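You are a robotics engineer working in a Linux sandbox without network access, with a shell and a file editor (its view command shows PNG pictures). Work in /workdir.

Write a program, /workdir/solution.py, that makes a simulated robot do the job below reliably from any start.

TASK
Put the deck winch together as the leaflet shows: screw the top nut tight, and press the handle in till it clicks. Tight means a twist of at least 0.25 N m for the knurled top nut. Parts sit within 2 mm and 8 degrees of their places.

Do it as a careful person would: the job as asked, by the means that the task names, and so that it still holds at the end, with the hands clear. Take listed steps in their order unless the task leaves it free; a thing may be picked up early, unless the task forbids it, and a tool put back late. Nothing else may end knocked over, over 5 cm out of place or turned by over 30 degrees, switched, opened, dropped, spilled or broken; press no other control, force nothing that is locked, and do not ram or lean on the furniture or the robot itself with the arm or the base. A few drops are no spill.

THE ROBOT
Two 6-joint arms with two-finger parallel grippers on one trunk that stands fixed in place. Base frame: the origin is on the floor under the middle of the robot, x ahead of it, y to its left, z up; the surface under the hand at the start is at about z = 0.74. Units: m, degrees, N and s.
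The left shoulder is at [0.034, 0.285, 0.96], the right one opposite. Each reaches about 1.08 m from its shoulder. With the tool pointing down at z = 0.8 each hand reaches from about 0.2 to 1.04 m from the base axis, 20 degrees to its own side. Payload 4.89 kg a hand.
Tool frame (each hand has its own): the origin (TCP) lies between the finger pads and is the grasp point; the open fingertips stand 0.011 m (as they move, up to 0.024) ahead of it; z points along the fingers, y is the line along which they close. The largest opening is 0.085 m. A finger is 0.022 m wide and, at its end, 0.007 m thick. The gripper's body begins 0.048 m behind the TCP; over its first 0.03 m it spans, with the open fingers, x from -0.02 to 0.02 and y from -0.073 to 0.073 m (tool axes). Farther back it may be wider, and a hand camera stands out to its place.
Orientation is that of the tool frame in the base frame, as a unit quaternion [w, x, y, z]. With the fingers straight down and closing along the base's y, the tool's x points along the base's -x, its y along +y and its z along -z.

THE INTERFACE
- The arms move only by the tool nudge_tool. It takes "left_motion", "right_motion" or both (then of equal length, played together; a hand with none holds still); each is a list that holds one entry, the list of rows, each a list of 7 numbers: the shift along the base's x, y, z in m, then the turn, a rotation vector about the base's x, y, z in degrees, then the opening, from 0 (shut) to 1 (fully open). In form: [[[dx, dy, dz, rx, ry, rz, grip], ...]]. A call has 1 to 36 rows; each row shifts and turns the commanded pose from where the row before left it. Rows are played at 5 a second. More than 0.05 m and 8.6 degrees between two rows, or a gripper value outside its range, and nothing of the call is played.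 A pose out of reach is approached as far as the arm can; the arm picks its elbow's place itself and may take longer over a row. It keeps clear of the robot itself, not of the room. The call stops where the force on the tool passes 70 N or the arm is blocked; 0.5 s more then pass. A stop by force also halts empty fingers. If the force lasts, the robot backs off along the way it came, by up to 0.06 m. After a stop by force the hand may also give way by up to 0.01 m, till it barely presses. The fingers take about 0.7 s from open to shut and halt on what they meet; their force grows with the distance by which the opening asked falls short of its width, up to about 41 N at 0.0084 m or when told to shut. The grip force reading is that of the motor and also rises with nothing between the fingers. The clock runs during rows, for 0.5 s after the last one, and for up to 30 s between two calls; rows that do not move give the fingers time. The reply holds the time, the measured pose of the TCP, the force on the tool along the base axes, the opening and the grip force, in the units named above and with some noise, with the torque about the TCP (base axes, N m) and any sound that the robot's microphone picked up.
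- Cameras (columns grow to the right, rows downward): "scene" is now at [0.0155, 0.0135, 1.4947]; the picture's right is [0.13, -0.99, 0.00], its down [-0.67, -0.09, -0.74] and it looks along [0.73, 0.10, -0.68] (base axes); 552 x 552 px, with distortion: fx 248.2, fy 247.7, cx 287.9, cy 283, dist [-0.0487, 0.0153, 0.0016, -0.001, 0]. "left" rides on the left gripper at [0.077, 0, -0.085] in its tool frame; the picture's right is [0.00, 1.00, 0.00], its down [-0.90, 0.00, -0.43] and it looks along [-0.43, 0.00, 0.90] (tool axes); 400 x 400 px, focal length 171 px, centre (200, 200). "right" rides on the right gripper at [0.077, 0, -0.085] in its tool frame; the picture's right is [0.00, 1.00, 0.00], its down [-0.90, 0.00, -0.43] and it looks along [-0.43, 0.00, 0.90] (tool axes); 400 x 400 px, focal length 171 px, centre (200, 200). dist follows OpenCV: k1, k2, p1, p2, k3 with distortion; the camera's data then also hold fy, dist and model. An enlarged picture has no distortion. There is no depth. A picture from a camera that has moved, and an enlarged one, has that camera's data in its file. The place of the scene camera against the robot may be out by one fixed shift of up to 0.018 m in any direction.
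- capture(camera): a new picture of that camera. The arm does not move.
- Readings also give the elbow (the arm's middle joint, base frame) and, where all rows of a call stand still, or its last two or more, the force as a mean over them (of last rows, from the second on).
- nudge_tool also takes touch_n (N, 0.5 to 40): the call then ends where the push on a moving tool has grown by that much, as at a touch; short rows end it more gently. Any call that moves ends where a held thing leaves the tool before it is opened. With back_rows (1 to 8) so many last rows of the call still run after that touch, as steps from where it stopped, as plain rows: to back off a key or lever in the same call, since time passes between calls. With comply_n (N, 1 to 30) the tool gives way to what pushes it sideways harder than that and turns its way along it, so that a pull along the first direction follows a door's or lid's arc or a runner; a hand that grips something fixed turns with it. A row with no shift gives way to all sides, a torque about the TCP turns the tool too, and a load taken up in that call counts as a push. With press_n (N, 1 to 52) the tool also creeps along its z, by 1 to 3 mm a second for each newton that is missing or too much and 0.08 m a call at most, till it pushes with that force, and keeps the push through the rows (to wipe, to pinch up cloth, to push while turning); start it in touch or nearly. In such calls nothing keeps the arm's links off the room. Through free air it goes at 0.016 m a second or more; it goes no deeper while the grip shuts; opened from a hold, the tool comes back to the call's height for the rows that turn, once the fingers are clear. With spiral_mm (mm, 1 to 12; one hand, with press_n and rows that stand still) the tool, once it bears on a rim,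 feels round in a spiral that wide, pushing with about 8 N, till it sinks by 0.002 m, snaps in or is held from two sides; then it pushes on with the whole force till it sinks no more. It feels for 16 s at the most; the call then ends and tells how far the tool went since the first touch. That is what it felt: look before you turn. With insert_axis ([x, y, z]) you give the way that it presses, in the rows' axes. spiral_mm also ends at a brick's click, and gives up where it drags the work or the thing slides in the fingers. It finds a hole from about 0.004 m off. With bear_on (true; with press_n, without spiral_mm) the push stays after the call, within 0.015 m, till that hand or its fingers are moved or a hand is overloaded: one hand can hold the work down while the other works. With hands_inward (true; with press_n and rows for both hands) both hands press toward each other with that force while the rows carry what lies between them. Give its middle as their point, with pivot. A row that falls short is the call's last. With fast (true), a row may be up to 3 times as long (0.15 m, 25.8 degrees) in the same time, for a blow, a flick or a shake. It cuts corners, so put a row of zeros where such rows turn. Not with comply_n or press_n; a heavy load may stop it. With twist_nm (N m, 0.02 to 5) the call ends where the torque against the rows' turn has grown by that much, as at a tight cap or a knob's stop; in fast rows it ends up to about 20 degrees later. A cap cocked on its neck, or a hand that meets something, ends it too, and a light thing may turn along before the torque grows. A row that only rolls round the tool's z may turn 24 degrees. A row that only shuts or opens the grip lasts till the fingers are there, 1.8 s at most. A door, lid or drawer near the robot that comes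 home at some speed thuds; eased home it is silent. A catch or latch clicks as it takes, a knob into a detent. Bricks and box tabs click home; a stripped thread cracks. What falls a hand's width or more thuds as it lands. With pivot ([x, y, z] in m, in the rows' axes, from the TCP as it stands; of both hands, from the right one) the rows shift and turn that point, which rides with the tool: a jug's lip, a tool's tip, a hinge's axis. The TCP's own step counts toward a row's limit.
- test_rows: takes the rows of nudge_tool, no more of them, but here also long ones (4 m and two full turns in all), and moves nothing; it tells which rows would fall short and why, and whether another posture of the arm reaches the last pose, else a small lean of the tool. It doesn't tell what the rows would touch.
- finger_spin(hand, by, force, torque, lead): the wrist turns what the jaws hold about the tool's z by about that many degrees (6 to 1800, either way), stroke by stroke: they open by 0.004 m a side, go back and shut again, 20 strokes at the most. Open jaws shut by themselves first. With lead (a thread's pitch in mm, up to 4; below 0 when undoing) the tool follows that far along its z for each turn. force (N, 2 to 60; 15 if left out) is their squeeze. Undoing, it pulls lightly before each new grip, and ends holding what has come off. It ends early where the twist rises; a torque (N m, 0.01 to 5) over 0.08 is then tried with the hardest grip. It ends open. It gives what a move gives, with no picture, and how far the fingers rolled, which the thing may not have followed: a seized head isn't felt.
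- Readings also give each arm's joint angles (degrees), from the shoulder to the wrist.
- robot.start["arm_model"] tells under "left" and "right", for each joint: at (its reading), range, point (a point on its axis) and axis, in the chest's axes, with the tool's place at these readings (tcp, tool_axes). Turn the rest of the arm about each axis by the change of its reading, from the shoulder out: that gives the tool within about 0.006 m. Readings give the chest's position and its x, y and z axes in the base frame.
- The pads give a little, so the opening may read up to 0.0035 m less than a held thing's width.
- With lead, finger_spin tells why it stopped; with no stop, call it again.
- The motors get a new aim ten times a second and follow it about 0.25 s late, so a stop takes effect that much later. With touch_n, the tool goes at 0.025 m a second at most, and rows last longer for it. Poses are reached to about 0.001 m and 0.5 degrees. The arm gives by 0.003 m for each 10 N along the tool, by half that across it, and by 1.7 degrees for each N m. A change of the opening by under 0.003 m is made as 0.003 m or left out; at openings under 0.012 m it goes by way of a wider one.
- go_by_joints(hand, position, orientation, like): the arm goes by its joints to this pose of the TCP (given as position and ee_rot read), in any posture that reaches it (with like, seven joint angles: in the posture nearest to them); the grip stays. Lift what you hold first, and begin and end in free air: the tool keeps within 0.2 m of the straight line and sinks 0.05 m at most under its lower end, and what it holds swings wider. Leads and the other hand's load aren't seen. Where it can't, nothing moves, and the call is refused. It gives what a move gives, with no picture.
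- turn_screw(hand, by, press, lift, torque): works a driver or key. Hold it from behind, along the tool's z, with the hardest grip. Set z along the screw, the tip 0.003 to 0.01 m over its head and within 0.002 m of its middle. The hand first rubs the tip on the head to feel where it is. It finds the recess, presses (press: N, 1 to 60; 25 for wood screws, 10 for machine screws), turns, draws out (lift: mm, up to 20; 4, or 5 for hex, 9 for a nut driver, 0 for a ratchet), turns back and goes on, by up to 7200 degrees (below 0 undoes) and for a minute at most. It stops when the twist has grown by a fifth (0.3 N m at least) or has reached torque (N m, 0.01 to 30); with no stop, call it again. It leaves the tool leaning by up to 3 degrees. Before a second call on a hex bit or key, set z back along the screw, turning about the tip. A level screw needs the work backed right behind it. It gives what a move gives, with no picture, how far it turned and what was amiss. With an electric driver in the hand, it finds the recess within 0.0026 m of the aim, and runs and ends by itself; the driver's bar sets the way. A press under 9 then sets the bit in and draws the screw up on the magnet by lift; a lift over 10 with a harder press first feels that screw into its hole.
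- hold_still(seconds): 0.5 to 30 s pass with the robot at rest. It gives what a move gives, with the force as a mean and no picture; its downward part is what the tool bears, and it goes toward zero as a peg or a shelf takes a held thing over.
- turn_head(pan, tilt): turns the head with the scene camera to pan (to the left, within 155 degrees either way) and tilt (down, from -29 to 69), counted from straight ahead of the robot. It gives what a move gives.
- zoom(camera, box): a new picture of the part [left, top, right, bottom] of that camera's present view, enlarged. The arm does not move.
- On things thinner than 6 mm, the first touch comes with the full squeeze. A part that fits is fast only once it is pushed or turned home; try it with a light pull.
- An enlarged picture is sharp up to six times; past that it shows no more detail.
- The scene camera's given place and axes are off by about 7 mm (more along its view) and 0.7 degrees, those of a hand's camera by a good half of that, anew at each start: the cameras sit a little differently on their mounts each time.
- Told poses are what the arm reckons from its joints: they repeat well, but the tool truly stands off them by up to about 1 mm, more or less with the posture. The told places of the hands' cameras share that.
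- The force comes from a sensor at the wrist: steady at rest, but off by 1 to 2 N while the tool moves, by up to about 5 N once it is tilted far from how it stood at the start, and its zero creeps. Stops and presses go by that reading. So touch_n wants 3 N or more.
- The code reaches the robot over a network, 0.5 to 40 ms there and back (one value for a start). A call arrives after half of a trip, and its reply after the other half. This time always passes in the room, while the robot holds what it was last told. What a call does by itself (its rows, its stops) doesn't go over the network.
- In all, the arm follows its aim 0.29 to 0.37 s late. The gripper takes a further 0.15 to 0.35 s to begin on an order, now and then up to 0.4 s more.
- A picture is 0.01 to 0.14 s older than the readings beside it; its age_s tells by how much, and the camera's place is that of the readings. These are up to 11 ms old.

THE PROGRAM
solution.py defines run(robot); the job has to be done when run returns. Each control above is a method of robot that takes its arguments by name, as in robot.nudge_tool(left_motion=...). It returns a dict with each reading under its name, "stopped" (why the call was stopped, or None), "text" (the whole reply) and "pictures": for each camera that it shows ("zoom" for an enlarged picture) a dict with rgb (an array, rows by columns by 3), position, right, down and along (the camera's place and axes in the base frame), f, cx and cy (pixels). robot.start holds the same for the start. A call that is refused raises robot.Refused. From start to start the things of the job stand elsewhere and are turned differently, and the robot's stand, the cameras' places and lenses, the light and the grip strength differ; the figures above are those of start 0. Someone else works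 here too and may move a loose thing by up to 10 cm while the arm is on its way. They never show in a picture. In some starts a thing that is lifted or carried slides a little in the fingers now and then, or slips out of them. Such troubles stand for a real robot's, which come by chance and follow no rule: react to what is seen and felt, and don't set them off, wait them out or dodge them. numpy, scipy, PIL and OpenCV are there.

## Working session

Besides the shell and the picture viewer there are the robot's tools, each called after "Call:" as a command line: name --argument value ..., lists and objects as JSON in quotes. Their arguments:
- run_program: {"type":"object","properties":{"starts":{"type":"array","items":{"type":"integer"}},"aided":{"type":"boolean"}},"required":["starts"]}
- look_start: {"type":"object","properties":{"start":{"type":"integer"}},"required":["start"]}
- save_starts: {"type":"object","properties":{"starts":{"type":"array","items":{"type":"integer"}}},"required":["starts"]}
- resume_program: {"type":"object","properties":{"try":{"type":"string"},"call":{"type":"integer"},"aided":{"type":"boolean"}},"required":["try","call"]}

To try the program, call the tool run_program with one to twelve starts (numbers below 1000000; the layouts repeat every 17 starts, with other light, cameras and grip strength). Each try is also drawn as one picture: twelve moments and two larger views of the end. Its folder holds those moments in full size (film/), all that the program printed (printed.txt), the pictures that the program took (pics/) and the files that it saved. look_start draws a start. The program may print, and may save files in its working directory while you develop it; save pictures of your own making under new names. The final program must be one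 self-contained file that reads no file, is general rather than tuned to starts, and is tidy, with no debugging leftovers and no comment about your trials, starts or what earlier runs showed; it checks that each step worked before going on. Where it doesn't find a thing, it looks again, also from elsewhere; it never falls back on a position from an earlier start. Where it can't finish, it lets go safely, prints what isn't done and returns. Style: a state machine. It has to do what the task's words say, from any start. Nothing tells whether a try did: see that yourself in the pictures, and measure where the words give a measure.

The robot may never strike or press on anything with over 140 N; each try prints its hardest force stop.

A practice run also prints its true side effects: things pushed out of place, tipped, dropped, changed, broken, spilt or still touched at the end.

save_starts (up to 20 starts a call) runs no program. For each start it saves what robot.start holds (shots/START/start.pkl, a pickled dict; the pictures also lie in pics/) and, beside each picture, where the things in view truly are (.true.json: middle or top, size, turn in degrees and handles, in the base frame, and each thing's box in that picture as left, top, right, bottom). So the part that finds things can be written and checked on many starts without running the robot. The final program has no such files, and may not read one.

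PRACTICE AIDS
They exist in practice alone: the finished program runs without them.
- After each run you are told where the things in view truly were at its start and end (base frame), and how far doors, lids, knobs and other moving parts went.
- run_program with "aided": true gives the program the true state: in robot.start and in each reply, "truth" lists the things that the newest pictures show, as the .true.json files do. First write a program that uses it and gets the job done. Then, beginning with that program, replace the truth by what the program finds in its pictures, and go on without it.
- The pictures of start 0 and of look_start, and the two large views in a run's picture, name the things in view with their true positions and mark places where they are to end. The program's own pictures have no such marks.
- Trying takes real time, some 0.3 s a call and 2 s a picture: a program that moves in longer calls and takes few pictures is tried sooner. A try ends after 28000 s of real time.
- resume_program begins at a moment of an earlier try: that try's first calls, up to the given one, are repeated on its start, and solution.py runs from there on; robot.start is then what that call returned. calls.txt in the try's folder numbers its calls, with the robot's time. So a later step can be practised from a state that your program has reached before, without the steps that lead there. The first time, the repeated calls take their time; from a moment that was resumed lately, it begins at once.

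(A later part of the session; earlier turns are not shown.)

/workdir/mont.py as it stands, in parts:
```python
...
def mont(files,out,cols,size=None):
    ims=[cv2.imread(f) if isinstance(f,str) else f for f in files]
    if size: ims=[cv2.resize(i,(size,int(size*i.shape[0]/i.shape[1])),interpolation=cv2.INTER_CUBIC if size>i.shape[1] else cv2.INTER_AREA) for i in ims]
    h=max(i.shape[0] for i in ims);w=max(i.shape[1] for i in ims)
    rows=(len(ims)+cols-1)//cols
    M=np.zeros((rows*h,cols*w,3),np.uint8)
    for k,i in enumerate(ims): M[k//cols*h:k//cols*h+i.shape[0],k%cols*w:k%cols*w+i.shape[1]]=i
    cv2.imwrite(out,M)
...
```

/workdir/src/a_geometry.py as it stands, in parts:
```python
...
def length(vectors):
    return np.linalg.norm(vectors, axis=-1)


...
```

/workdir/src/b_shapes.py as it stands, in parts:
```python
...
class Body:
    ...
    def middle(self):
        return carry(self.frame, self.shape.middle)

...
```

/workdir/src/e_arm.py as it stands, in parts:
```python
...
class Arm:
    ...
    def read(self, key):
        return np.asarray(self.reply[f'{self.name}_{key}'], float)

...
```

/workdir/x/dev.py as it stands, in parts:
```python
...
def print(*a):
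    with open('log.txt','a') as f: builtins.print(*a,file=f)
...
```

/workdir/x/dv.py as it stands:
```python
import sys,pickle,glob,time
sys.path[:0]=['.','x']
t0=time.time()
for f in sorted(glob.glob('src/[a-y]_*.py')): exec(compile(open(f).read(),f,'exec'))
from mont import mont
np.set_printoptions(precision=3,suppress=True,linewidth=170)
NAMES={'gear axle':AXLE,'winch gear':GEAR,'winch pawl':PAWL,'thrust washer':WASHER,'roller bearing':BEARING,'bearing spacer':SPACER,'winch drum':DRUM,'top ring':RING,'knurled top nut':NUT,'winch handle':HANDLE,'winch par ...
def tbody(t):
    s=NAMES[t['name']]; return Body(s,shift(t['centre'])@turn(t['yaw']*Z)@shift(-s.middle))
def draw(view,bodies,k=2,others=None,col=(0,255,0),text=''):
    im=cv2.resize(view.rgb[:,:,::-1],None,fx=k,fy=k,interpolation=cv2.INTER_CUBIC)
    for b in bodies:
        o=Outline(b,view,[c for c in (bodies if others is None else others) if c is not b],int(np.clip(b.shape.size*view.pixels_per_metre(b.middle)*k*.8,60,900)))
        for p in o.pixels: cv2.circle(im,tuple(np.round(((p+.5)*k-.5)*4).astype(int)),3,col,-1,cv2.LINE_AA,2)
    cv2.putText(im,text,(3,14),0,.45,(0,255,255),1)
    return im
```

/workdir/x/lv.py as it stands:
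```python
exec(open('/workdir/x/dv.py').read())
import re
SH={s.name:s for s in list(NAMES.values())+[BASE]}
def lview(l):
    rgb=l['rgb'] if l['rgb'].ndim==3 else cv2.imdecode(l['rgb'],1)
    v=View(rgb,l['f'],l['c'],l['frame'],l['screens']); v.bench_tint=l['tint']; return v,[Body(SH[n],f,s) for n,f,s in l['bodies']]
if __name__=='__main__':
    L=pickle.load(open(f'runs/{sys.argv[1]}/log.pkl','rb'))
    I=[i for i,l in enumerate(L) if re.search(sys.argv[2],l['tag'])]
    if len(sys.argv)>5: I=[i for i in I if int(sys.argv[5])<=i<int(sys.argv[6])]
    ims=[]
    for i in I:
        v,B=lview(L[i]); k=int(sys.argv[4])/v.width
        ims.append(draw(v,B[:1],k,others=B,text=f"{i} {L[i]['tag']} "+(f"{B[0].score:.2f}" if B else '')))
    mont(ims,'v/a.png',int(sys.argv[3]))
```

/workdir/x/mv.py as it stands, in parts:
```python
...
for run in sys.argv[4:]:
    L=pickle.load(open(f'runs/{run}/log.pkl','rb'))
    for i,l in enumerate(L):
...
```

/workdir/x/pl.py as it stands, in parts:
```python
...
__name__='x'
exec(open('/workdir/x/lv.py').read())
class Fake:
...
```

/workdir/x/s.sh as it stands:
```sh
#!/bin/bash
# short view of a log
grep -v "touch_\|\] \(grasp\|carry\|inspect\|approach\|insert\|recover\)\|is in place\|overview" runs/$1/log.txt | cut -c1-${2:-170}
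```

Call:
run_program --starts '[18,19,21,23,26,31]' --aided true

```text
start 18: the program ran to its end; ended at 1363 s after 478 calls; force stops 0; side effects: none; picture: runs/017_start18/film.png
truly, at the start (base frame, m): gear axle middle [0.635, -0.162, 0.754], turned -153.0 degrees; winch gear middle [0.519, -0.011, 0.747], turned -9.0 degrees; roller bearing middle [0.663, -0.272, 0.751], turned -155.0 degrees; gear axle middle [0.663, 0.246, 0.754], turned -42.0 degrees; winch gear middle [0.751, 0.309, 0.747], turned -70.0 degrees; roller bearing middle [0.599, -0.115, 0.751], turned 89.0 degrees; thrust washer middle [0.858, 0.167, 0.763], turned -90.0 degrees; bearing spacer middle [1.008, -0.019, 0.746], turned 92.0 degrees; winch drum middle [0.625, -0.383, 0.784], turned 121.0 degrees; top ring middle [0.855, 0.075, 0.765], turned -90.0 degrees; knurled top nut middle [0.687, 0.104, 0.746], turned -138.0 degrees; winch handle middle [0.855, -0.428, 0.797], turned -85.0 degrees; winch parts board middle [0.81, 0.115, 0.753], turned -90.0 degrees
truly, at the end (base frame, m): gear axle middle [0.79, -0.068, 0.778], turned -170.0 degrees; winch gear middle [0.79, -0.068, 0.781], turned -39.0 degrees; roller bearing middle [0.79, -0.1, 0.84], turned -26.0 degrees; winch gear middle [0.79, -0.133, 0.781], turned -128.0 degrees; roller bearing middle [0.79, -0.1, 0.806], turned 43.0 degrees; thrust washer middle [0.79, -0.1, 0.792], turned -132.0 degrees; bearing spacer middle [0.79, -0.1, 0.823], turned 78.0 degrees; winch drum middle [0.79, -0.1, 0.809], turned 152.0 degrees; top ring middle [0.79, -0.1, 0.857], turned -107.0 degrees; knurled top nut middle [0.79, -0.1, 0.867], turned -152.0 degrees; winch handle middle [0.79, -0.177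, 0.908], turned -90.0 degrees
truly, parts that move: anchor down button slides from 0 (shut) to 3 (open) mm: -0 at the start, -0 to -0 on the way, -0 at the end
left 0

start 19: the program ran to its end; ended at 1468 s after 508 calls; force stops 0; side effects: none; picture: runs/017_start19/film.png
truly, at the start (base frame, m): gear axle middle [0.63, -0.009, 0.754], turned -99.0 degrees; winch gear middle [0.883, 0.059, 0.747], turned -122.0 degrees; winch pawl middle [0.643, -0.082, 0.75], turned 149.0 degrees; roller bearing middle [0.944, 0.014, 0.751], turned 18.0 degrees; winch gear middle [0.701, 0.474, 0.747], turned 148.0 degrees; roller bearing middle [0.559, -0.043, 0.751], turned -35.0 degrees; thrust washer middle [0.808, 0.267, 0.763], turned -90.0 degrees; bearing spacer middle [0.73, -0.174, 0.746], turned -32.0 degrees; winch drum middle [0.696, -0.287, 0.784], turned 92.0 degrees; top ring middle [0.805, 0.175, 0.765], turned -90.0 degrees; knurled top nut middle [0.606, 0.077, 0.746], turned -49.0 degrees; winch handle middle [0.804, -0.347, 0.797], turned -92.0 degrees; handle rest middle [0.804, -0.345, 0.754], turned -92.0 degrees; leaflet middle [0.983, -0.282, 0.873], turned -91.0 degrees; winch parts board middle [0.76, 0.215, 0.753], turned -90.0 degrees
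truly, at the end (base frame, m): winch gear middle [0.74, 0.033, 0.781], turned 175.0 degrees; winch pawl middle [0.707, 0.004, 0.774], turned 90.0 degrees; roller bearing middle [0.74, 0.0, 0.84], turned 18.0 degrees; winch gear middle [0.74, -0.032, 0.781], turned 22.0 degrees; roller bearing middle [0.74, 0.0, 0.806], turned -13.0 degrees; thrust washer middle [0.74, 0.0, 0.792], turned 128.0 degrees; bearing spacer middle [0.74, 0.0, 0.823], turned -12.0 degrees; winch drum middle [0.74, 0.0, 0.809], turned 110.0 degrees; top ring middle [0.74, 0.0, 0.857], turned 130.0 degrees; knurled top nut middle [0.74, 0.0, 0.867], turned -90.0 degrees; winch handle middle [0.74, -0.077, 0.908], turned -90.0 degrees; anchor down button middle [0.48, -0.746, 0.778], slid to -0.0 (shut 0.0, open 0.003)
truly, parts that move: anchor down button slides from 0 (shut) to 3 (open) mm: -0 at the start, -0 to -0 on the way, -0 at the end
left 0

start 21: the program ran to its end; ended at 2917 s after 793 calls; force stops 0; side effects: none; picture: runs/017_start21/film.png
truly, at the start (base frame, m): winch gear middle [0.681, 0.133, 0.747], turned 78.0 degrees; winch pawl middle [0.653, 0.022, 0.75], turned 69.0 degrees; roller bearing middle [0.748, -0.084, 0.751], turned -160.0 degrees; winch gear middle [0.623, 0.248, 0.747], turned -79.0 degrees; winch pawl middle [0.657, -0.23, 0.75], turned 39.0 degrees; roller bearing middle [1.037, 0.032, 0.751], turned -71.0 degrees; thrust washer middle [0.908, 0.267, 0.763], turned -90.0 degrees; bearing spacer middle [0.804, -0.331, 0.746], turned -100.0 degrees; winch drum middle [0.808, -0.22, 0.784], turned -93.0 degrees; top ring middle [0.905, 0.175, 0.765], turned -90.0 degrees; knurled top nut middle [0.809, 0.081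, 0.757], turned -60.0 degrees; winch handle middle [0.925, -0.312, 0.797], turned -90.0 degrees; handle rest middle [0.925, -0.31, 0.754], turned -90.0 degrees
truly, at the end (base frame, m): winch gear middle [0.841, -0.032, 0.781], turned -38.0 degrees; winch pawl middle [0.873, -0.004, 0.774], turned -91.0 degrees; roller bearing middle [0.84, 0.0, 0.84], turned -117.0 degrees; winch gear middle [0.84, 0.032, 0.781], turned -159.0 degrees; winch pawl middle [0.807, 0.004, 0.774], turned 90.0 degrees; roller bearing middle [0.84, 0.0, 0.806], turned -60.0 degrees; thrust washer middle [0.84, 0.0, 0.792], turned -132.0 degrees; bearing spacer middle [0.84, 0.0, 0.823], turned -86.0 degrees; winch drum middle [0.84, 0.0, 0.809], turned -125.0 degrees; top ring middle [0.84, 0.0, 0.857], turned 153.0 degrees; knurled top nut middle [0.84, 0.0, 0.867], turned 179.0 degrees; winch handle middle [0.925, -0.312, 0.797], turned -90.0 degrees; winch parts board middle [0.86, 0.217, 0.753], turned -90.0 degrees; leaflet middle [1.072, -0.259, 0.873], turned -92.0 degrees; handle rest middle [0.925, -0.31, 0.754], turned -90.0 degrees; leaflet middle [1.041, 0.36, 0.873], turned 90.0 degrees
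truly, parts that move: anchor down button slides from 0 (shut) to 3 (open) mm: -0 at the start, -0 to -0 on the way, -0 at the end
m.order(self.robot.finger_spin, hand=arm.name, by=720, force=20, torque=NUT_TORQUE, lead=2)['stopped']:
       ~~~~~~~~~^^^^^^^^^^^^^^^^^^^^^^^^^^^^^^^^^^^^^^^^^^^^^^^^^^^^^^^^^^^^^^^^^^^^^^^^^^^^^^^^^^^^
  File "solution.py", line 1862, in g
    r=f(self,*a,**k)
  File "solution.py", line 808, in order
    self.reply = self.partner.reply = control(**options)
                                      ~~~~~~~^^^^^^^^^^^
  File "solution.py", line 1844, in f
    if time.time()-T0>LIMIT: raise RuntimeError('watchdog')
                             ^^^^^^^^^^^^^^^^^^^^^^^^^^^^^^
RuntimeError: watchdog

left 2

start 23: the program ran to its end; ended at 1509 s after 536 calls; force stops 0; side effects: none; picture: runs/017_start23/film.png
truly, at the start (base frame, m): gear axle middle [0.751, 0.148, 0.754], turned -2.0 degrees; winch gear middle [0.883, 0.43, 0.747], turned -72.0 degrees; roller bearing middle [0.9, -0.07, 0.751], turned 84.0 degrees; winch gear middle [0.771, 0.5, 0.747], turned 1.0 degrees; winch pawl middle [0.76, -0.345, 0.75], turned -99.0 degrees; roller bearing middle [0.681, 0.053, 0.751], turned -16.0 degrees; thrust washer middle [0.881, 0.321, 0.763], turned -94.0 degrees; bearing spacer middle [0.993, 0.07, 0.746], turned -36.0 degrees; winch drum middle [0.747, -0.211, 0.784], turned 56.0 degrees; top ring middle [0.872, 0.229, 0.765], turned -94.0 degrees; knurled top nut middle [0.71, -0.01, 0.746], turned 176.0 degrees; winch handle middle [0.88, -0.291, 0.797], turned -93.0 degrees; handle rest middle [0.881, -0.289, 0.754], turned -93.0 degrees
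truly, at the end (base frame, m): winch gear middle [0.84, 0.082, 0.781], turned -99.0 degrees; winch pawl middle [0.873, 0.046, 0.774], turned -90.0 degrees; roller bearing middle [0.84, 0.05, 0.806], turned -16.0 degrees; thrust washer middle [0.84, 0.05, 0.792], turned -142.0 degrees; bearing spacer middle [0.84, 0.05, 0.823], turned -39.0 degrees; winch drum middle [0.841, 0.05, 0.809], turned 71.0 degrees; top ring middle [0.84, 0.05, 0.857], turned -111.0 degrees; knurled top nut middle [0.84, 0.05, 0.867], turned 95.0 degrees; winch handle middle [0.84, -0.027, 0.908], turned -90.0 degrees; anchor down button middle [0.58, -0.696, 0.778], slid to -0.0 (shut 0.0, open 0.003)
truly, parts that move: anchor down button slides from 0 (shut) to 3 (open) mm: -0 at the start, -0 to -0 on the way, -0 at the end
left 0

start 26: the program ran to its end; ended at 2881 s after 970 calls; force stops 0; side effects: none; picture: runs/017_start26/film.png
truly, at the start (base frame, m): gear axle middle [0.529, 0.197, 0.754], turned -149.0 degrees; winch gear middle [0.72, 0.385, 0.747], turned 160.0 degrees; roller bearing middle [1.004, -0.061, 0.751], turned 79.0 degrees; gear axle middle [0.807, 0.429, 0.754], turned 147.0 degrees; winch gear middle [0.804, 0.374, 0.747], turned 67.0 degrees; roller bearing middle [0.686, -0.209, 0.751], turned -90.0 degrees; thrust washer middle [0.828, 0.262, 0.763], turned -89.0 degrees; bearing spacer middle [0.736, -0.152, 0.746], turned -173.0 degrees; winch drum middle [0.733, -0.459, 0.784], turned -97.0 degrees; top ring middle [0.827, 0.17, 0.765], turned -89.0 degrees; knurled top nut middle [0.65, 0.101, 0.746], turned -84.0 degrees; winch handle middle [0.857, -0.329, 0.797], turned -86.0 degrees
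truly, at the end (base frame, m): winch gear middle [0.791, -0.018, 0.781], turned 50.0 degrees; roller bearing middle [0.79, -0.05, 0.806], turned 75.0 degrees; winch gear middle [0.791, -0.082, 0.781], turned 111.0 degrees; roller bearing middle [0.79, -0.05, 0.84], turned -108.0 degrees; thrust washer middle [0.79, -0.05, 0.792], turned 13.0 degrees; bearing spacer middle [0.79, -0.05, 0.823], turned -129.0 degrees; winch drum middle [0.79, -0.05, 0.809], turned -72.0 degrees; top ring middle [0.791, -0.05, 0.857], turned -105.0 degrees; knurled top nut middle [0.79, -0.05, 0.867], turned 101.0 degrees; winch handle middle [0.79, -0.127, 0.908], turned -90.0 degrees
truly, parts that move: anchor down button slides from 0 (shut) to 3 (open) mm: -0 at the start, -0 to -0 on the way, -0 at the end
left 0

start 31: the program ran to its end; ended at 1896 s after 675 calls; force stops 0; side effects: none; picture: runs/017_start31/film.png
truly, at the start (base frame, m): gear axle middle [0.782, 0.248, 0.754], turned -166.0 degrees; winch gear middle [0.681, 0.315, 0.747], turned 140.0 degrees; winch pawl middle [0.621, 0.134, 0.75], turned -131.0 degrees; roller bearing middle [0.551, -0.274, 0.751], turned -85.0 degrees; gear axle middle [0.598, -0.158, 0.754], turned -147.0 degrees; winch gear middle [0.545, 0.133, 0.747], turned 127.0 degrees; winch pawl middle [0.612, 0.038, 0.75], turned 34.0 degrees; roller bearing middle [0.572, -0.095, 0.751], turned 84.0 degrees; thrust washer middle [0.808, 0.167, 0.763], turned -90.0 degrees; bearing spacer middle [0.672, -0.292, 0.746], turned 110.0 degrees; winch drum middle [0.692, -0.422, 0.784], turned 80.0 degrees; top ring middle [0.805, 0.075, 0.765], turned -90.0 degrees; knurled top nut middle [0.717, 0.165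, 0.758], turned 137.0 degrees; winch handle middle [0.82, -0.399, 0.797], turned -95.0 degrees; winch parts board middle [0.76, 0.115, 0.753], turned -90.0 degrees
truly, at the end (base frame, m): gear axle middle [0.74, -0.068, 0.778], turned 126.0 degrees; winch gear middle [0.741, -0.068, 0.781], turned 51.0 degrees; winch pawl middle [0.773, -0.104, 0.774], turned -90.0 degrees; roller bearing middle [0.551, -0.274, 0.751], turned -85.0 degrees; gear axle middle [0.74, -0.132, 0.778], turned -80.0 degrees; winch gear middle [0.74, -0.131, 0.781], turned 5.0 degrees; winch pawl middle [0.683, 0.011, 0.75], turned -166.0 degrees; roller bearing middle [0.572, -0.095, 0.751], turned 84.0 degrees; thrust washer middle [0.808, 0.167, 0.763], turned -90.0 degrees; bearing spacer middle [0.672, -0.292, 0.746], turned 110.0 degrees; winch drum middle [0.692, -0.422, 0.784], turned 80.0 degrees; top ring middle [0.805, 0.075, 0.765], turned -90.0 degrees; knurled top nut middle [0.717, 0.165, 0.758], turned 137.0 degrees; winch handle middle [0.82, -0.399, 0.797], turned -95.0 degrees
truly, parts that move: anchor down button slides from 0 (shut) to 3 (open) mm: -0 at the start, -0 to -0 on the way, -0 at the end
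left 9
```

```bash
cd /workdir; for s in 18 19 23; do echo "== $s"; grep -h "Setback\|DROP\|CHAOS" runs/017_start$s/log.txt | grep -v thrown | cut -c1-70; done; echo == 31; x/s.sh 017_start31 140 | sed -n '/CHAOS pawl/,$p' | head -90
```

```text
== 18
   DROP 129 stopped in row 15 (right hand): the held [0.4618, 0.4742, 
Setback: the gear axle slipped out of the hand.
   CHAOS gear [716.  95. 801.]
Setback: the gear does not show in its seat.
   CHAOS roller bearing [ 733. -187.  821.]
   CHAOS top nut [705. 111. 796.]
== 19
   DROP 125 stopped in row 10 (left hand): the held  [0.7339, 0.1639, 
Setback: the gear axle slipped out of the hand.
   CHAOS gear [740. 476. 794.]
   CHAOS thrust washer [754. 116. 825.]
Setback: the thrust washer does not show in its seat.
Setback: the bearing spacer is not where it was seen.
   CHAOS top ring [763.  72. 819.]
   CHAOS top nut [650.  68. 797.]
== 23
   CHAOS gear axle [757. 161. 792.]
   CHAOS gear [882. 260. 822.]
Setback: the fingers did not close on the gear.
   DROP 226 stopped in row 3 (right hand): the held  [0.4617, 0.4745, 
Setback: the fingers did not close on the gear.
Setback: the fingers did not close on the gear.
Setback: the gear does not show in its seat.
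Setback: the drum does not show in its seat.
   CHAOS top nut [704.  17. 798.]
== 31
   CHAOS pawl [714. -46. 819.]
Setback: thrown.
[217 t591 r639 c83] search pawl
   study None err [ 1.6 -5.6  0. ] tt 47
   study None err [ 2.8  3.6 12. ] tt 47
[303 t846 r917 c146] locate pawl
   study pawl 0.86 [621.6 133.5 750. ] yaw -131 tilt 0 err [ 0.6 -0.5  0. ] tt 0
   plan right pick lean 10 put lean 10 w 17.6 cost 0.17 0.28 0.64 goal 0.0 
   load True 0.75 [ 0.68 -0.21  0.5  -0.19 -0.22  0.36] nominal err [0.5 0.  0.6] tt 0
   319 press_=9 spiral=2 [-1.27  0.14  1.45  0.14 -1.21  0.49] F [ 0.7 -0.7  0.7] M [ 0.01 -0.05 -0.01] w 17.5 45.2 ['the right tool went si
   sits True 0.83 [ 0.    0.    0.99 -0.86  3.26  1.16] err [ 0.4 -0.2  0. ] tt 0
[323 t902 r973 c149] locate pawl
[323 t902 r973 c149] search pawl
Setback: no pawl is in sight.
[410 t1148 r1246 c210] search pawl
   study None err [-2.7  5.6  0. ] tt 47
Setback: no pawl is in sight.
[498 t1397 r1569 c273] search pawl
   study None err [-3.5  5.6 12. ] tt 47
Setback: no pawl is in sight.
[588 t1648 r1879 c335] search pawl
   study None err [-3.5  5.7 12. ] tt 47
Setback: no pawl is in sight.
[674 t1889 r2161 c395] finish pawl
Not done: pawl, thrust washer, roller bearing, bearing spacer, roller bearing, drum, top ring, top nut, handle
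```

```bash
cd /workdir && for s in 21 26; do echo "== $s"; grep -h "Setback\|DROP\|CHAOS\|\] search\|study None" runs/017_start$s/log.txt | grep -v thrown | cut -c1-80; done; echo == 23;  x/s.sh 017_start23 140 | sed -n '/CHAOS gear \[/,/locate pawl/p'; grep -B3 "did not close" runs/017_start23/log.txt | grep touch | cut -c1-200
```

```text
== 21
[37 t87 r76 c8] search gear axle
   CHAOS gear axle [830. 179. 817.]
[106 t287 r317 c58] search gear axle
   CHAOS gear [822. 105. 813.]
[178 t482 r507 c76] search gear
   CHAOS pawl [ 705. -187.  804.]
[236 t630 r662 c87] search pawl
Setback: the pawl does not show in its seat.
Setback: the fingers did not close on the pawl.
Setback: the fingers did not close on the pawl.
Setback: the fingers did not close on the pawl.
[302 t821 r852 c114] search pawl
Setback: no pawl is in sight.
[392 t1073 r1131 c175] search pawl
   CHAOS pawl [723. -22. 812.]
[410 t1132 r1191 c186] search pawl
Setback: the fingers did not close on the pawl.
Setback: the fingers did not close on the pawl.
Setback: the fingers did not close on the pawl.
   CHAOS roller bearing [687.  70. 797.]
[552 t1555 r1732 c263] search roller bearing
   CHAOS top ring [923. 139. 830.]
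[652 t1837 r2057 c275] search top ring
   CHAOS top nut [838.  78. 818.]
[690 t1942 r2173 c282] search top nut
Setback: the nut did not come tight.
Setback: the nut did not come tight.
Setback: the nut did not come tight.
Setback: the nut did not come tight.
== 26
[38 t95 r86 c9] search gear axle
   CHAOS gear axle [641. 179. 806.]
[110 t308 r341 c57] search gear axle
Setback: the gear axle has moved.
   DROP 206 stopped in row 13 (left hand): the held  [0.8295, 0.3121, 0.8448] [0
Setback: the gear slipped out of the hand.
[206 t592 r622 c92] search gear
   CHAOS pawl [667.  11. 812.]
[300 t860 r891 c112] search pawl
   CHAOS thrust washer [843.  98. 800.]
[355 t1022 r1045 c126] search thrust washer
   CHAOS roller bearing [ 729. -117.  809.]
[396 t1138 r1166 c141] search roller bearing
   study None err [-10.   31.5   1.7] tt 90
   study None err [101.9 -17.   -0.1] tt 90
   study None err [107.4 -19.6  22.8] tt 90
   study None err [ 93.  224.9 -51.1] tt 0
Setback: the roller bearing is not where it was seen.
[513 t1504 r1612 c200] search roller bearing
   study None err [ 92.  297.2 -24.8] tt 0
   study None err [ 92.1 273.7 -40. ] tt 0
Setback: the roller bearing is not where it was seen.
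[527 t1546 r1661 c208] search roller bearing
   study None err [ 90.5 318.9 -25.2] tt 0
Setback: the roller bearing is not where it was seen.
[549 t1602 r1733 c221] search roller bearing
   study None err [ 88.9 250.8 -45.4] tt 0
Setback: no roller bearing is in sight.
[649 t1917 r2102 c301] search roller bearing
   study None err [ 91.6 314.6 -21.3] tt 0
Setback: the roller bearing is not where it was seen.
[657 t1938 r2125 c304] search roller bearing
   study None err [ 84.3 336.4 -32.1] tt 0
Setback: the roller bearing is not where it was seen.
[667 t1965 r2157 c310] search roller bearing
   study None err [ 92.6 238.7 -46.7] tt 0
Setback: the roller bearing is not where it was seen.
[675 t1985 r2178 c314] search roller bearing
   study None err [ 91.4 275.3 -33.9] tt 0
   study None err [136.5 -57.2  -0.4] tt 90
Setback: there is no clear way for the right arm.
   DROP 798 stopped in row 22 (right hand): the held [0.4606, 0.4737, 1.128] [0.
Setback: the roller bearing slipped out of the hand.
[798 t2358 r2573 c397] search roller bearing
   DROP 814 stopped in row 8 (left hand): the held t [0.6868, -0.0221, 0.9368] [
Setback: the roller bearing slipped out of the hand.
[814 t2398 r2609 c399] search roller bearing
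   CHAOS top nut [716.  85. 826.]
[901 t2633 r2862 c415] search top nut
== 23
   CHAOS gear [882. 260. 822.]
Setback: thrown.
[165 t433 r485 c75] search gear
   known gear 0.88 [892.7 274.8 767.9] yaw 94 tilt 91 err [ 0.7 -0.2  1.9] tt 90
[169 t443 r496 c78] locate gear
   study gear 1.00 [771.4 500.4 747. ] yaw 10 tilt 0 err [0.4 0.4 0. ] tt 0
   plan left pick lean 0 put lean 0 w 28.2 cost 0.17 0.02 0.13 goal 0.0 
   load True 0.91 [ 0.03  0.02  0.02 -0.01 -0.23  0.2 ] nominal err [-0.2  0.2 -0.4] tt 0
   sits True 0.65 [ 0.   -0.    0.38  0.47 -2.98  1.42] err [ 0.1 -0.2  0. ] tt 0
[188 t489 r542 c80] locate gear
   study gear 0.97 [892.5 274.7 766. ] yaw 95 tilt 90 err [ 0.5 -0.3  0. ] tt 90
   plan left pick lean 0 put lean 0 w 14.0 cost 0.40 0.32 0.09 goal 2.6 gear 0.97 [640. 160. 754.] yaw 125 tilt 90
[199 t520 r581 c86] set_down gear
[203 t527 r590 c86] locate gear
   study gear 0.93 [640.4 160.1 754. ] yaw 125 tilt 90 err [-0.6  0.1  0. ] tt 90
   plan right pick lean 35 put lean 55 w 28.2 cost 1.08 0.01 0.51 goal 0.0 
Setback: the fingers did not close on the gear.
[215 t561 r620 c88] locate gear
   study gear 0.77 [652.9 170.3 754.1] yaw 128 tilt 90 err [-0.1 -0.7  0.1] tt 90
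   plan right pick lean 35 put lean 55 w 28.2 cost 1.08 0.01 0.51 goal 0.0 
   DROP 226 stopped in row 3 (right hand): the held  [0.4617, 0.4745, 1.1277] [0.6384, 0.1594, 0.7788] 0.0204 0.0148
   226  [-0.15  0.26  2.7   0.36 -0.48 -0.01] F [ 0.3 -0.7  0.6] M [0.06 0.09 0.02] w 14.8 0.4 ['stopped in row 3 (right hand): the held thi
Setback: the fingers did not close on the gear.
[227 t605 r663 c93] locate gear
   study gear 0.93 [658.3 175.7 754. ] yaw -80 tilt 90 err [-0.7 -0.3  0. ] tt 90
   plan left pick lean 35 put lean 55 w 28.2 cost 1.08 0.09 0.49 goal 0.0 
Setback: the fingers did not close on the gear.
[239 t643 r700 c96] locate gear
   study gear 0.92 [646.9 176.6 754.1] yaw 174 tilt 90 err [-0.1 -0.4  0.1] tt 90
   plan right pick lean 44 put lean 46 w 28.2 cost 1.00 0.35 0.58 goal 0.0 
   load True 0.84 [0.46 0.   0.36 0.66 0.13 0.4 ] nominal err [-0.  -0.8  0.4] tt 179
   sits False 0.83 [ 0.   -0.    2.64 -1.71 -1.19  0.3 ] err [ 0.1 -1.2  0. ] tt 180
Setback: the gear does not show in its seat.
[260 t701 r758 c101] locate gear
   study gear 0.89 [840.3  18.5 781. ] yaw 0 tilt 0 err [ 0.3 -0.5  0. ] tt 180
[264 t712 r769 c102] locate pawl
   212 touch_=6 [ 0.11  0.01 -0.67  0.18  0.13 -0.05] F [ 0.4 -0.2  0.6] M [0.01 0.11 0.01] w 44.0 0.1 
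   225 touch_=6 [-0.05  0.26  0.9   0.1  -0.07 -0.03] F [0.6 0.1 0.3] M [-0.02  0.12  0.03] w 44.9 0.1 
   236 touch_=6 [ 0.8   0.12 -0.59  0.21 -0.13  0.06] F [0.5 0.1 0.5] M [0.08 0.04 0.04] w 44.4 0.1 
```

```bash
cd /workdir && python - <<'E'
import pickle
L=pickle.load(open('runs/017_start31/log.pkl','rb'))
print([(i,l['tag']) for i,l in enumerate(L) if 217<=int(l['tag'].split('#')[-1].split()[0] if '#' in l['tag'] else 0)<250])
E
python x/lv.py 017_start31 '#2(19|[234][0-9])' 6 210
```

```text
[(74, 'search#219'), (75, 'search#221 pawl'), (76, 'search#223 pawl'), (77, 'search#225'), (78, 'search#228'), (79, 'search#231'), (80, 'search#233 pawl'), (81, 'search#235'), (82, 'search#237'), (83, 'search#239'), (84, 'search#241'), (85, 'search#243'), (86, 'search#245'), (87, 'search#248')]
```

View /workdir/v/a.png

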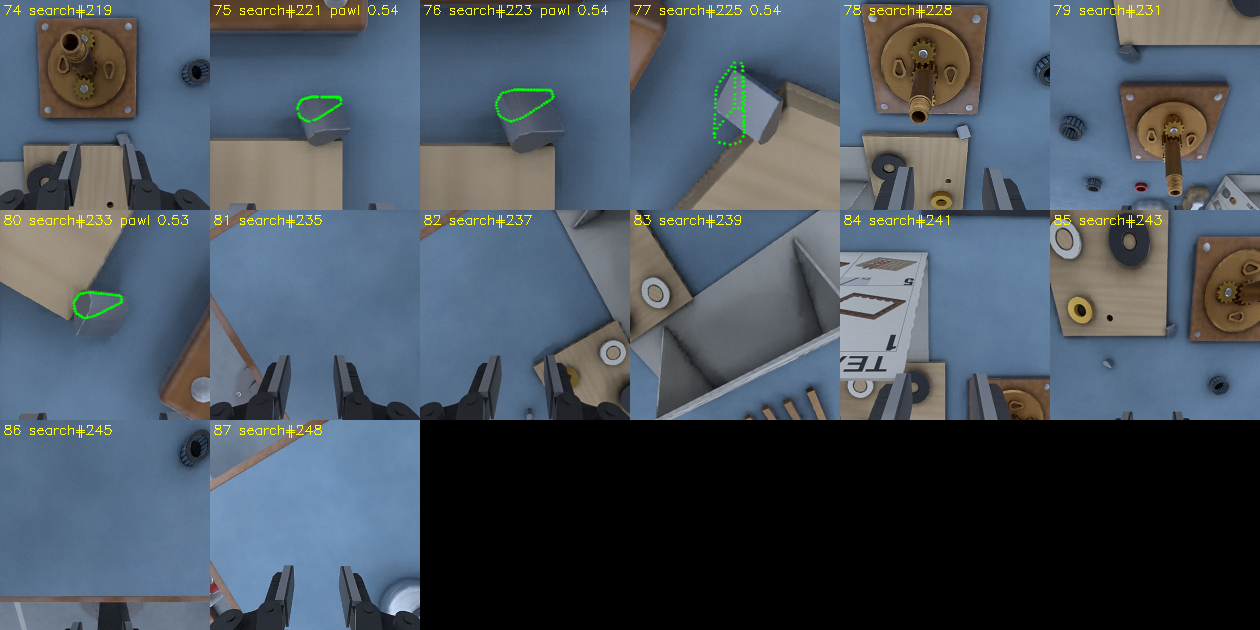

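```bash
cd /workdir; sed -n '/CHAOS top nut/,$p' runs/017_start21/log.txt | grep -v "touch_\|\] \(grasp\|carry\|approach\|insert\)" | cut -c1-260 | head -32; for s in 18 19 23 26; do echo == $s; sed -n '/CHAOS top nut/,$p' runs/017_start$s/log.txt | grep "study top nut\|by=720" | sed 's/F \[.*w / /' | cut -c1-200; done
```

```text
   CHAOS top nut [838.  78. 818.]
Setback: thrown.
[690 t1942 r2173 c282] recover top nut
[690 t1942 r2173 c282] search top nut
   known top nut 0.83 [890.7 116.  757.8] yaw -14 tilt 33 err [ 0.7 -0.   1.8] tt 149
[694 t1950 r2181 c284] locate top nut
   study top nut 0.93 [890.9 115.8 755.2] yaw 89 tilt 31 err [ 0.9 -0.2 -0.8] tt 149
   plan left pick lean 15 put lean 30 w 39.5 cost 0.70 0.16 0.03 goal 1.5 top nut 0.00 [660.  -0. 746.] yaw 0 tilt 0
[707 t2002 r2235 c290] set_down top nut
[711 t2010 r2243 c290] locate top nut
   study top nut 0.94 [659.2  -0.3 746. ] yaw 50 tilt 0 err [ 0.2 -0.3  0. ] tt 180
   plan left pick lean 0 put lean 0 w 39.5 cost 0.00 0.00 0.48 goal 0.0 
   load True 0.86 [-0.04 -0.35 -0.03  0.02 -0.32 -0.08] nominal err [ 0.6  0.4 -0.6] tt 180
[727 t2046 r2282 c293] screw_nut top nut
   728 press_=5 [ 0.46 -0.29  0.04  0.1  -0.11  0.18] F [-0.6  0.   5.3] M [0.1  0.03 0.03] w 39.7 48.9 
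   729 by=720 force=20 torque=0.42 lead=2 [ 0.46 -0.09 -0.76 -0.16 -0.31  0.43] F [-1.1 -0.7 -0.2] M [ 0.16 -0.14  0.01] w 59.6 0.1 ['fingers rolled: 720.0', 'strokes: 6']
   730 by=720 force=20 torque=0.42 lead=2 [ 0.26  0.51 -1.16 -0.16 -0.31  0.43] F [-1.  -0.6 -0.9] M [ 0.15 -0.12  0.01] w 58.8 0.0 ['fingers rolled: 720.0', 'strokes: 6']
   731 by=720 force=20 torque=0.42 lead=2 [ 0.36  1.01 -1.66 -0.08 -0.55  0.07] F [-0.9 -0.7 -0.3] M [ 0.16 -0.13  0.01] w 58.0 0.0 ['fingers rolled: 720.0', 'strokes: 6']
Setback: the nut did not come tight.
[733 t2214 r2555 c293] locate top nut
   study top nut 0.83 [840.5   0.3 867.9] yaw -76 tilt 0 err [ 0.5 -0.7  0.9] tt 179
   plan right pick lean 0 put lean 0 w 39.5 cost 0.00 0.33 0.44 goal 0.0 
[743 t2246 r2587 c295] screw_nut top nut
   744 press_=5 [ 0.    0.47  0.52  0.01 -0.11 -1.1 ] F [ 2.6 -0.4  5.5] M [-0.02  0.46  0.01] w 38.9 49.2 
   745 by=720 force=20 torque=0.42 lead=2 [ 1.2   0.47  0.02 -0.67 -0.2  -1.33] F [ 2.5  0.8 -1.4] M [-0.14  0.34  0.  ] w 58.0 0.1 ['fingers rolled: 720.0', 'strokes: 6']
   746 by=720 force=20 torque=0.42 lead=2 [ 0.2   0.37 -0.38 -0.91 -0.12 -0.86] F [ 2.5  0.6 -1. ] M [-0.1   0.34  0.01] w 58.0 0.0 ['fingers rolled: 720.0', 'strokes: 6']
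   747 by=720 force=20 torque=0.42 lead=2 [ 0.2   0.47 -0.69 -1.41  0.16 -0.97] F [ 3.1  0.7 -2. ] M [-0.13  0.43  0.01] w 58.0 0.1 ['fingers rolled: 720.0', 'strokes: 6']
Setback: the nut did not come tight.
[749 t2414 r2898 c296] locate top nut
   study top nut 0.86 [840.9  -0.1 867.1] yaw -75 tilt 0 err [ 0.9 -0.1  0.1] tt 179
   plan right pick lean 0 put lean 0 w 39.5 cost 0.00 0.52 0.48 goal 0.0 
[758 t2436 r2920 c299] screw_nut top nut
== 18
   study top nut 0.95 [727.7 101.5 758. ] yaw -164 tilt 0 err [-0.3  0.5  0. ] tt 0
   432 by=720 force=20 torque=0.42 lead=2 [ 0.36 -0.15  2.8   0.65  0.59  0.75]  60.0 0.1 ['fingers rolled: 720.0', 'strokes: 6']
   433 by=720 force=20 torque=0.42 lead=2 [ 0.16 -0.25  2.4   0.64  0.35 28.67]  59.2 0.1 ['fingers rolled: 307.0', 'strokes: 5', 'stopped: the twist at the wrist rose to the torque asked for']
== 19
   study top nut 0.82 [669.8  78.  756.5] yaw -62 tilt 33 err [-0.2 -0.   0.5] tt 32
   461 by=720 force=20 torque=0.42 lead=2 [-0.18  0.62  2.69 -0.57 -0.39  0.2 ]  60.1 0.0 ['fingers rolled: 720.0', 'strokes: 6']
   462 by=720 force=20 torque=0.42 lead=2 [-0.18  0.42  1.19 -0.02 -0.31 31.09]  60.1 0.0 ['fingers rolled: 322.0', 'strokes: 5', 'stopped: the twist at the wrist rose to the torque asked for']
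== 23
   study top nut 0.95 [710.8  48.6 746. ] yaw 47 tilt 0 err [-0.2 -0.4  0. ] tt 0
   486 by=720 force=20 torque=0.42 lead=2 [ 0.11 -0.26  2.6   0.5   0.04  0.32]  59.2 0.0 ['fingers rolled: 720.0', 'strokes: 6']
   487 by=720 force=20 torque=0.42 lead=2 [ 0.31 -0.26  1.5   0.22 -0.06 34.76]  58.0 0.0 ['fingers rolled: 322.0', 'strokes: 5', 'stopped: the twist at the wrist rose to the torque asked for']
== 26
   study top nut 0.87 [738.3 100.3 753.2] yaw 93 tilt 24 err [ 0.3  0.3 -0.8] tt 24
   923 by=720 force=20 torque=0.42 lead=2 [ 0.24 -0.3   1.68 -0.57 -0.2   0.44]  58.0 0.0 ['fingers rolled: 720.0', 'strokes: 6']
   924 by=720 force=20 torque=0.42 lead=2 [  0.64   0.    -0.02  -0.37  -0.61 -80.02]  58.0 0.0 ['fingers rolled: 283.0', 'strokes: 4', 'stopped: the twist at the wrist rose to the torque asked for']
```

```bash
cd /workdir; cat > /tmp/t.py <<'E'
__name__='x'
exec(open('/workdir/x/lv.py').read())
ims=[]
for run,name,tn in ('017_start21','top nut','knurled top nut'),('017_start23','top nut','knurled top nut'),('015_start12','gear','winch gear'):
    L=pickle.load(open(f'runs/{run}/log.pkl','rb')); n=0
    for i,l in enumerate(L):
        if l['tag'].startswith('locate') and l['bodies'] and l['bodies'][0][0]==name:
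            v,B=lview(l); T=[t for t in l['truth'] if t['name']==tn]
            t=min(T,key=lambda t:length(t['centre']-B[0].middle))
            if B[0].middle[2]>.77: continue
            im=cv2.resize(v.rgb[60:340,60:340],(250,250))[:,:,::-1].copy(); cv2.putText(im,'%s %d'%(run[-2:],t['tilt']),(3,15),0,.5,(0,255,255)); ims.append(im)
mont(ims[:20],'v/a.png',5)
E
python /tmp/t.py
```

```text
(no output)
```

View /workdir/v/a.png

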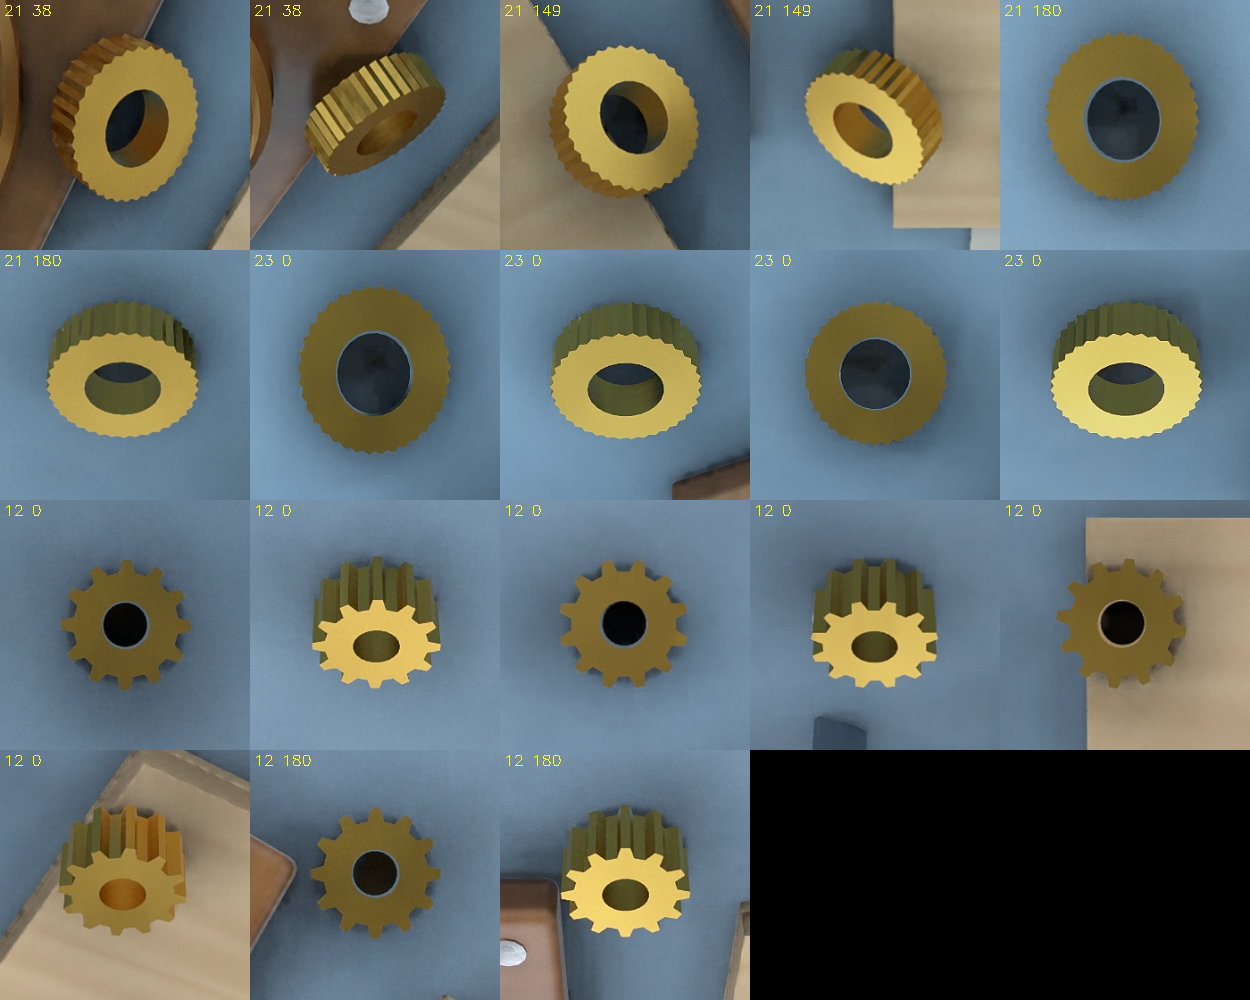

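```bash
cd /workdir; sed -n '/CHAOS pawl/,/locate thrust/p' runs/017_start21/log.txt | grep -v "touch_=4\|\] \(grasp\|carry\|approach\|insert\|recover\|locate\|inspect\)" | sed 's/ M \[[^]]*\]//' | cut -c1-150 | head -75; echo; sed -n '/CHAOS pawl/,/locate thrust/p' runs/017_start26/log.txt | grep "study\|plan" | cut -c1-150
```

```text
   CHAOS pawl [ 705. -187.  804.]
Setback: thrown.
[236 t630 r662 c87] search pawl
   known pawl 0.80 [ 710.4 -119.4  741.3] yaw -55 tilt 90 err [ 0.4 -0.4 -2.7] tt 90
   study pawl 0.85 [653.5  21.4 750. ] yaw 67 tilt 0 err [ 0.5 -0.6  0. ] tt 0
   plan left pick lean 3 put lean 3 w 17.6 cost 0.25 0.00 1.10 goal 0.0 
   249 touch_=6 [-1.06  0.14  0.66 -0.1   0.03 -0.01] F [-0.3 -0.2  0.1] w 32.3 0.1 
   load True 0.88 [ 0.25  0.1   0.19  0.83 -0.89 -0.37] nominal err [-0.1 -0.1 -0.4] tt 0
   sits False 0.68 [ 0.    0.    1.3  -5.69  3.77  1.81] err [ 0.6 -0.7  0. ] tt 0
Setback: the pawl does not show in its seat.
   study pawl 0.82 [873.4  -4.2 774. ] yaw -90 tilt 0 err [ 0.4 -0.2  0. ] tt 0
The pawl is in place.
   study pawl 0.74 [ 710.5 -119.1  743.6] yaw -55 tilt 90 err [ 0.5 -0.1 -0.4] tt 90
   plan right pick lean 35 put lean 55 w 17.2 cost 1.78 0.14 0.43 goal 1.8 pawl 0.00 [684.3  -0.  750. ] yaw 0 tilt 0
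   273 touch_=6 [-0.06 -0.08  0.11 -0.04 -0.18  0.11] F [ 2.8  2.4 -0.9] w 32.3 0.0 
   274 touch_=3 [-0.06 -0.08 -0.29 -0.   -0.17  0.01] F [2.5 2.8 0. ] w 32.3 0.1 ['stopped in row 5 (right hand): TOUCH']
Setback: the fingers did not close on the pawl.
   study pawl 0.88 [ 717.2 -116.1  743.6] yaw -35 tilt 90 err [ 0.2 -0.1 -0.4] tt 90
   plan left pick lean 35 put lean 55 w 17.2 cost 1.78 0.43 0.49 goal 1.6 pawl 0.00 [677.   3. 750.] yaw 135 tilt 0
   286 touch_=6 [ 0.63  0.08 -0.39  0.15  0.09 -0.05] F [-0.6  0.7 -1.8] w 33.2 0.1 
   287 touch_=3 [ 0.63 -0.02 -0.39  0.15  0.09 -0.05] F [-0.4  0.8 -1.8] w 33.2 0.1 ['stopped in row 5 (left hand): TOUCH']
Setback: the fingers did not close on the pawl.
   study pawl 0.69 [ 724.  -110.6  743.6] yaw -16 tilt 90 err [-0.  -0.6 -0.4] tt 90
   plan right pick lean 35 put lean 55 w 17.2 cost 1.78 0.35 0.43 goal 1.8 pawl 0.00 [684.3  -0.  750. ] yaw 0 tilt 0
   299 touch_=6 [-0.37  0.12  0.64  0.05  0.09  0.05] F [ 2.1  1.4 -0.1] w 33.6 0.1 
   300 touch_=3 [-0.17  0.02 -0.36  0.05  0.09  0.05] F [1.7 1.6 0.3] w 33.6 0.0 ['stopped in row 7 (right hand): TOUCH']
Setback: the fingers did not close on the pawl.
[302 t821 r852 c114] search pawl
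Setback: no pawl is in sight.
[392 t1073 r1131 c175] search pawl
   known pawl 0.87 [ 726.3 -103.6  744.7] yaw 5 tilt 89 err [ 0.3 -0.6 -0.3] tt 90
   study pawl 0.94 [ 726.3 -103.6  744.8] yaw 5 tilt 90 err [ 0.3 -0.6 -0.2] tt 90
   plan left pick lean 4 put lean 4 w 20.0 cost 0.88 0.43 0.00 goal 0.0 
   405 touch_=6 [ 0.01 -0.36 -0.41 -0.08  0.19  0.19] F [-0.9 -0.9  0.4] w 35.7 0.1 
   CHAOS pawl [723. -22. 812.]
Setback: thrown.
[410 t1132 r1191 c186] search pawl
   known pawl 0.87 [724.6 -29.5 741.7] yaw 59 tilt 90 err [ 0.6  0.5 -2.3] tt 90
   study pawl 0.91 [724.5 -29.7 743.6] yaw 60 tilt 90 err [ 0.5  0.3 -0.4] tt 90
   plan left pick lean 35 put lean 55 w 17.2 cost 1.78 0.04 0.42 goal 1.6 pawl 0.00 [677.   3. 750.] yaw 135 tilt 0
   422 touch_=6 [ 0.89  0.1   0.06  0.07  0.12 -0.01] F [-2.9 -0.1 -1.9] w 34.9 0.0 
   423 touch_=3 [ 0.79  0.2  -0.04  0.09  0.07 -0.15] F [-2.3 -0.5 -1.9] w 30.9 0.0 ['stopped in row 6 (left hand): TOUCH']
Setback: the fingers did not close on the pawl.
   study pawl 0.79 [731.6 -31.  743.6] yaw 45 tilt 90 err [ 0.6 -0.  -0.4] tt 90
   plan left pick lean 35 put lean 55 w 17.2 cost 1.78 0.14 0.49 goal 1.6 pawl 0.00 [677.   3. 750.] yaw 135 tilt 0
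   433 touch_=6 [ 0.15  0.38  0.55 -0.12 -0.07 -0.17] F [-2.9  0.1 -1.4] w 33.6 0.1 
   434 touch_=3 [ 0.15  0.18 -0.45 -0.   -0.08 -0.1 ] F [-2.5 -0.3 -0.4] w 33.6 0.1 ['stopped in row 6 (left hand): TOUCH']
Setback: the fingers did not close on the pawl.
   study pawl 0.87 [737.7 -36.1 743.6] yaw 25 tilt 90 err [-0.3 -0.1 -0.4] tt 90
   plan right pick lean 35 put lean 55 w 17.2 cost 1.78 0.65 0.44 goal 1.8 pawl 0.00 [683.   3. 750.] yaw 45 tilt 0
   445 touch_=6 [ 0.61 -0.52 -0.68  0.12  0.2  -0.02] F [0.6 0.1 0.2] w 33.6 0.1 
   446 touch_=3 [ 0.61 -0.52 -0.68  0.09 -0.04  0.04] F [ 0.4 -0.2  0.8] w 33.6 0.0 ['stopped in row 5 (right hand): TOUCH']
Setback: the fingers did not close on the pawl.
   study pawl 0.94 [742.9 -43.4 743.6] yaw 2 tilt 90 err [ 0.9 -0.4 -0.4] tt 90
[452 t1259 r1373 c229] make_room pawl
   study roller bearing 0.86 [749.2 -83.3 751. ] yaw -105 tilt 0 err [ 0.2 -0.3  0. ] tt 0
   plan right pick lean 0 put lean 0 w 36.0 cost 0.00 0.09 0.01 goal 0.0 
   460 touch_=6 [-0.04 -0.05  0.81 -0.09  0.03  0.25] F [ 0.7 -0.8  0.1] w 52.5 0.1 
[463 t1304 r1422 c231] set_down pawl
   study pawl 0.87 [742.8 -43.3 743.6] yaw 2 tilt 90 err [ 0.8 -0.3 -0.4] tt 90
   plan left pick lean 0 put lean 0 w 20.0 cost 0.30 0.24 0.18 goal 4.7 pawl 0.87 [680.  -60.  743.6] yaw 62 tilt 90
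   476 touch_=6 [ 0.16  0.08 -0.2   0.24  0.09 -0.2 ] F [-1.  -0.3 -0.4] w 35.9 0.0 
[479 t1366 r1503 c248] set_down pawl
   study pawl 0.79 [680.  -60.2 743.6] yaw 62 tilt 90 err [ 1.  -0.2 -0.4] tt 90
   plan right pick lean 58 put lean 32 w 17.2 cost 1.80 0.29 0.02 goal 1.6 pawl 0.00 [680.  -55.8 750. ] yaw 90 tilt 0
   492 touch_=6 [ 0.17 -0.63 -0.64 -0.03 -0.07  0.32] F [-0.2 -2.5 -0.9] w 33.2 0.0 
   493 touch_=3 [ 0.37 -0.13 -0.74 -0.03 -0.07  0.32] F [-0.3 -3.  -0.2] w 33.2 0.1 ['stopped in row 4 (right hand): TOUCH']
[496 t1418 r1563 c254] set_down pawl
   study pawl 0.92 [678.8 -55.1 750. ] yaw 89 tilt 0 err [ 0.8 -0.1  0. ] tt 0
   plan right pick lean 0 put lean 0 w 17.6 cost 0.00 0.04 0.64 goal 0.0 
   508 touch_=6 [-0.7   0.63 -0.82  0.06 -0.13  0.05] F [ 2.  -1.  -0.2] w 34.0 0.0 
   load True 0.86 [ 0.25  0.48  0.16  1.49 -0.87  0.55] nominal err [ 0.8 -0.1  0.4] tt 0
   sits True 0.85 [ 0.    0.   -1.72  2.09  1.47  0.66] err [ 0.6 -0.2  0. ] tt 0
The pawl is in place.

   study pawl 0.75 [692.3  86.3 743.6] yaw -16 tilt 90 err [ 0.3  0.3 -0.4] tt 90
   plan left pick lean 58 put lean 32 w 17.2 cost 1.80 1.39 0.00 goal 1.6 pawl 0.00 [623. -37. 750.] yaw 45 tilt 0
   study pawl 0.86 [622.5 -36.8 750. ] yaw 44 tilt 0 err [-0.5  0.2  0. ] tt 0
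   plan left pick lean 10 put lean 10 w 17.6 cost 0.17 0.06 0.37 goal 0.0 
```

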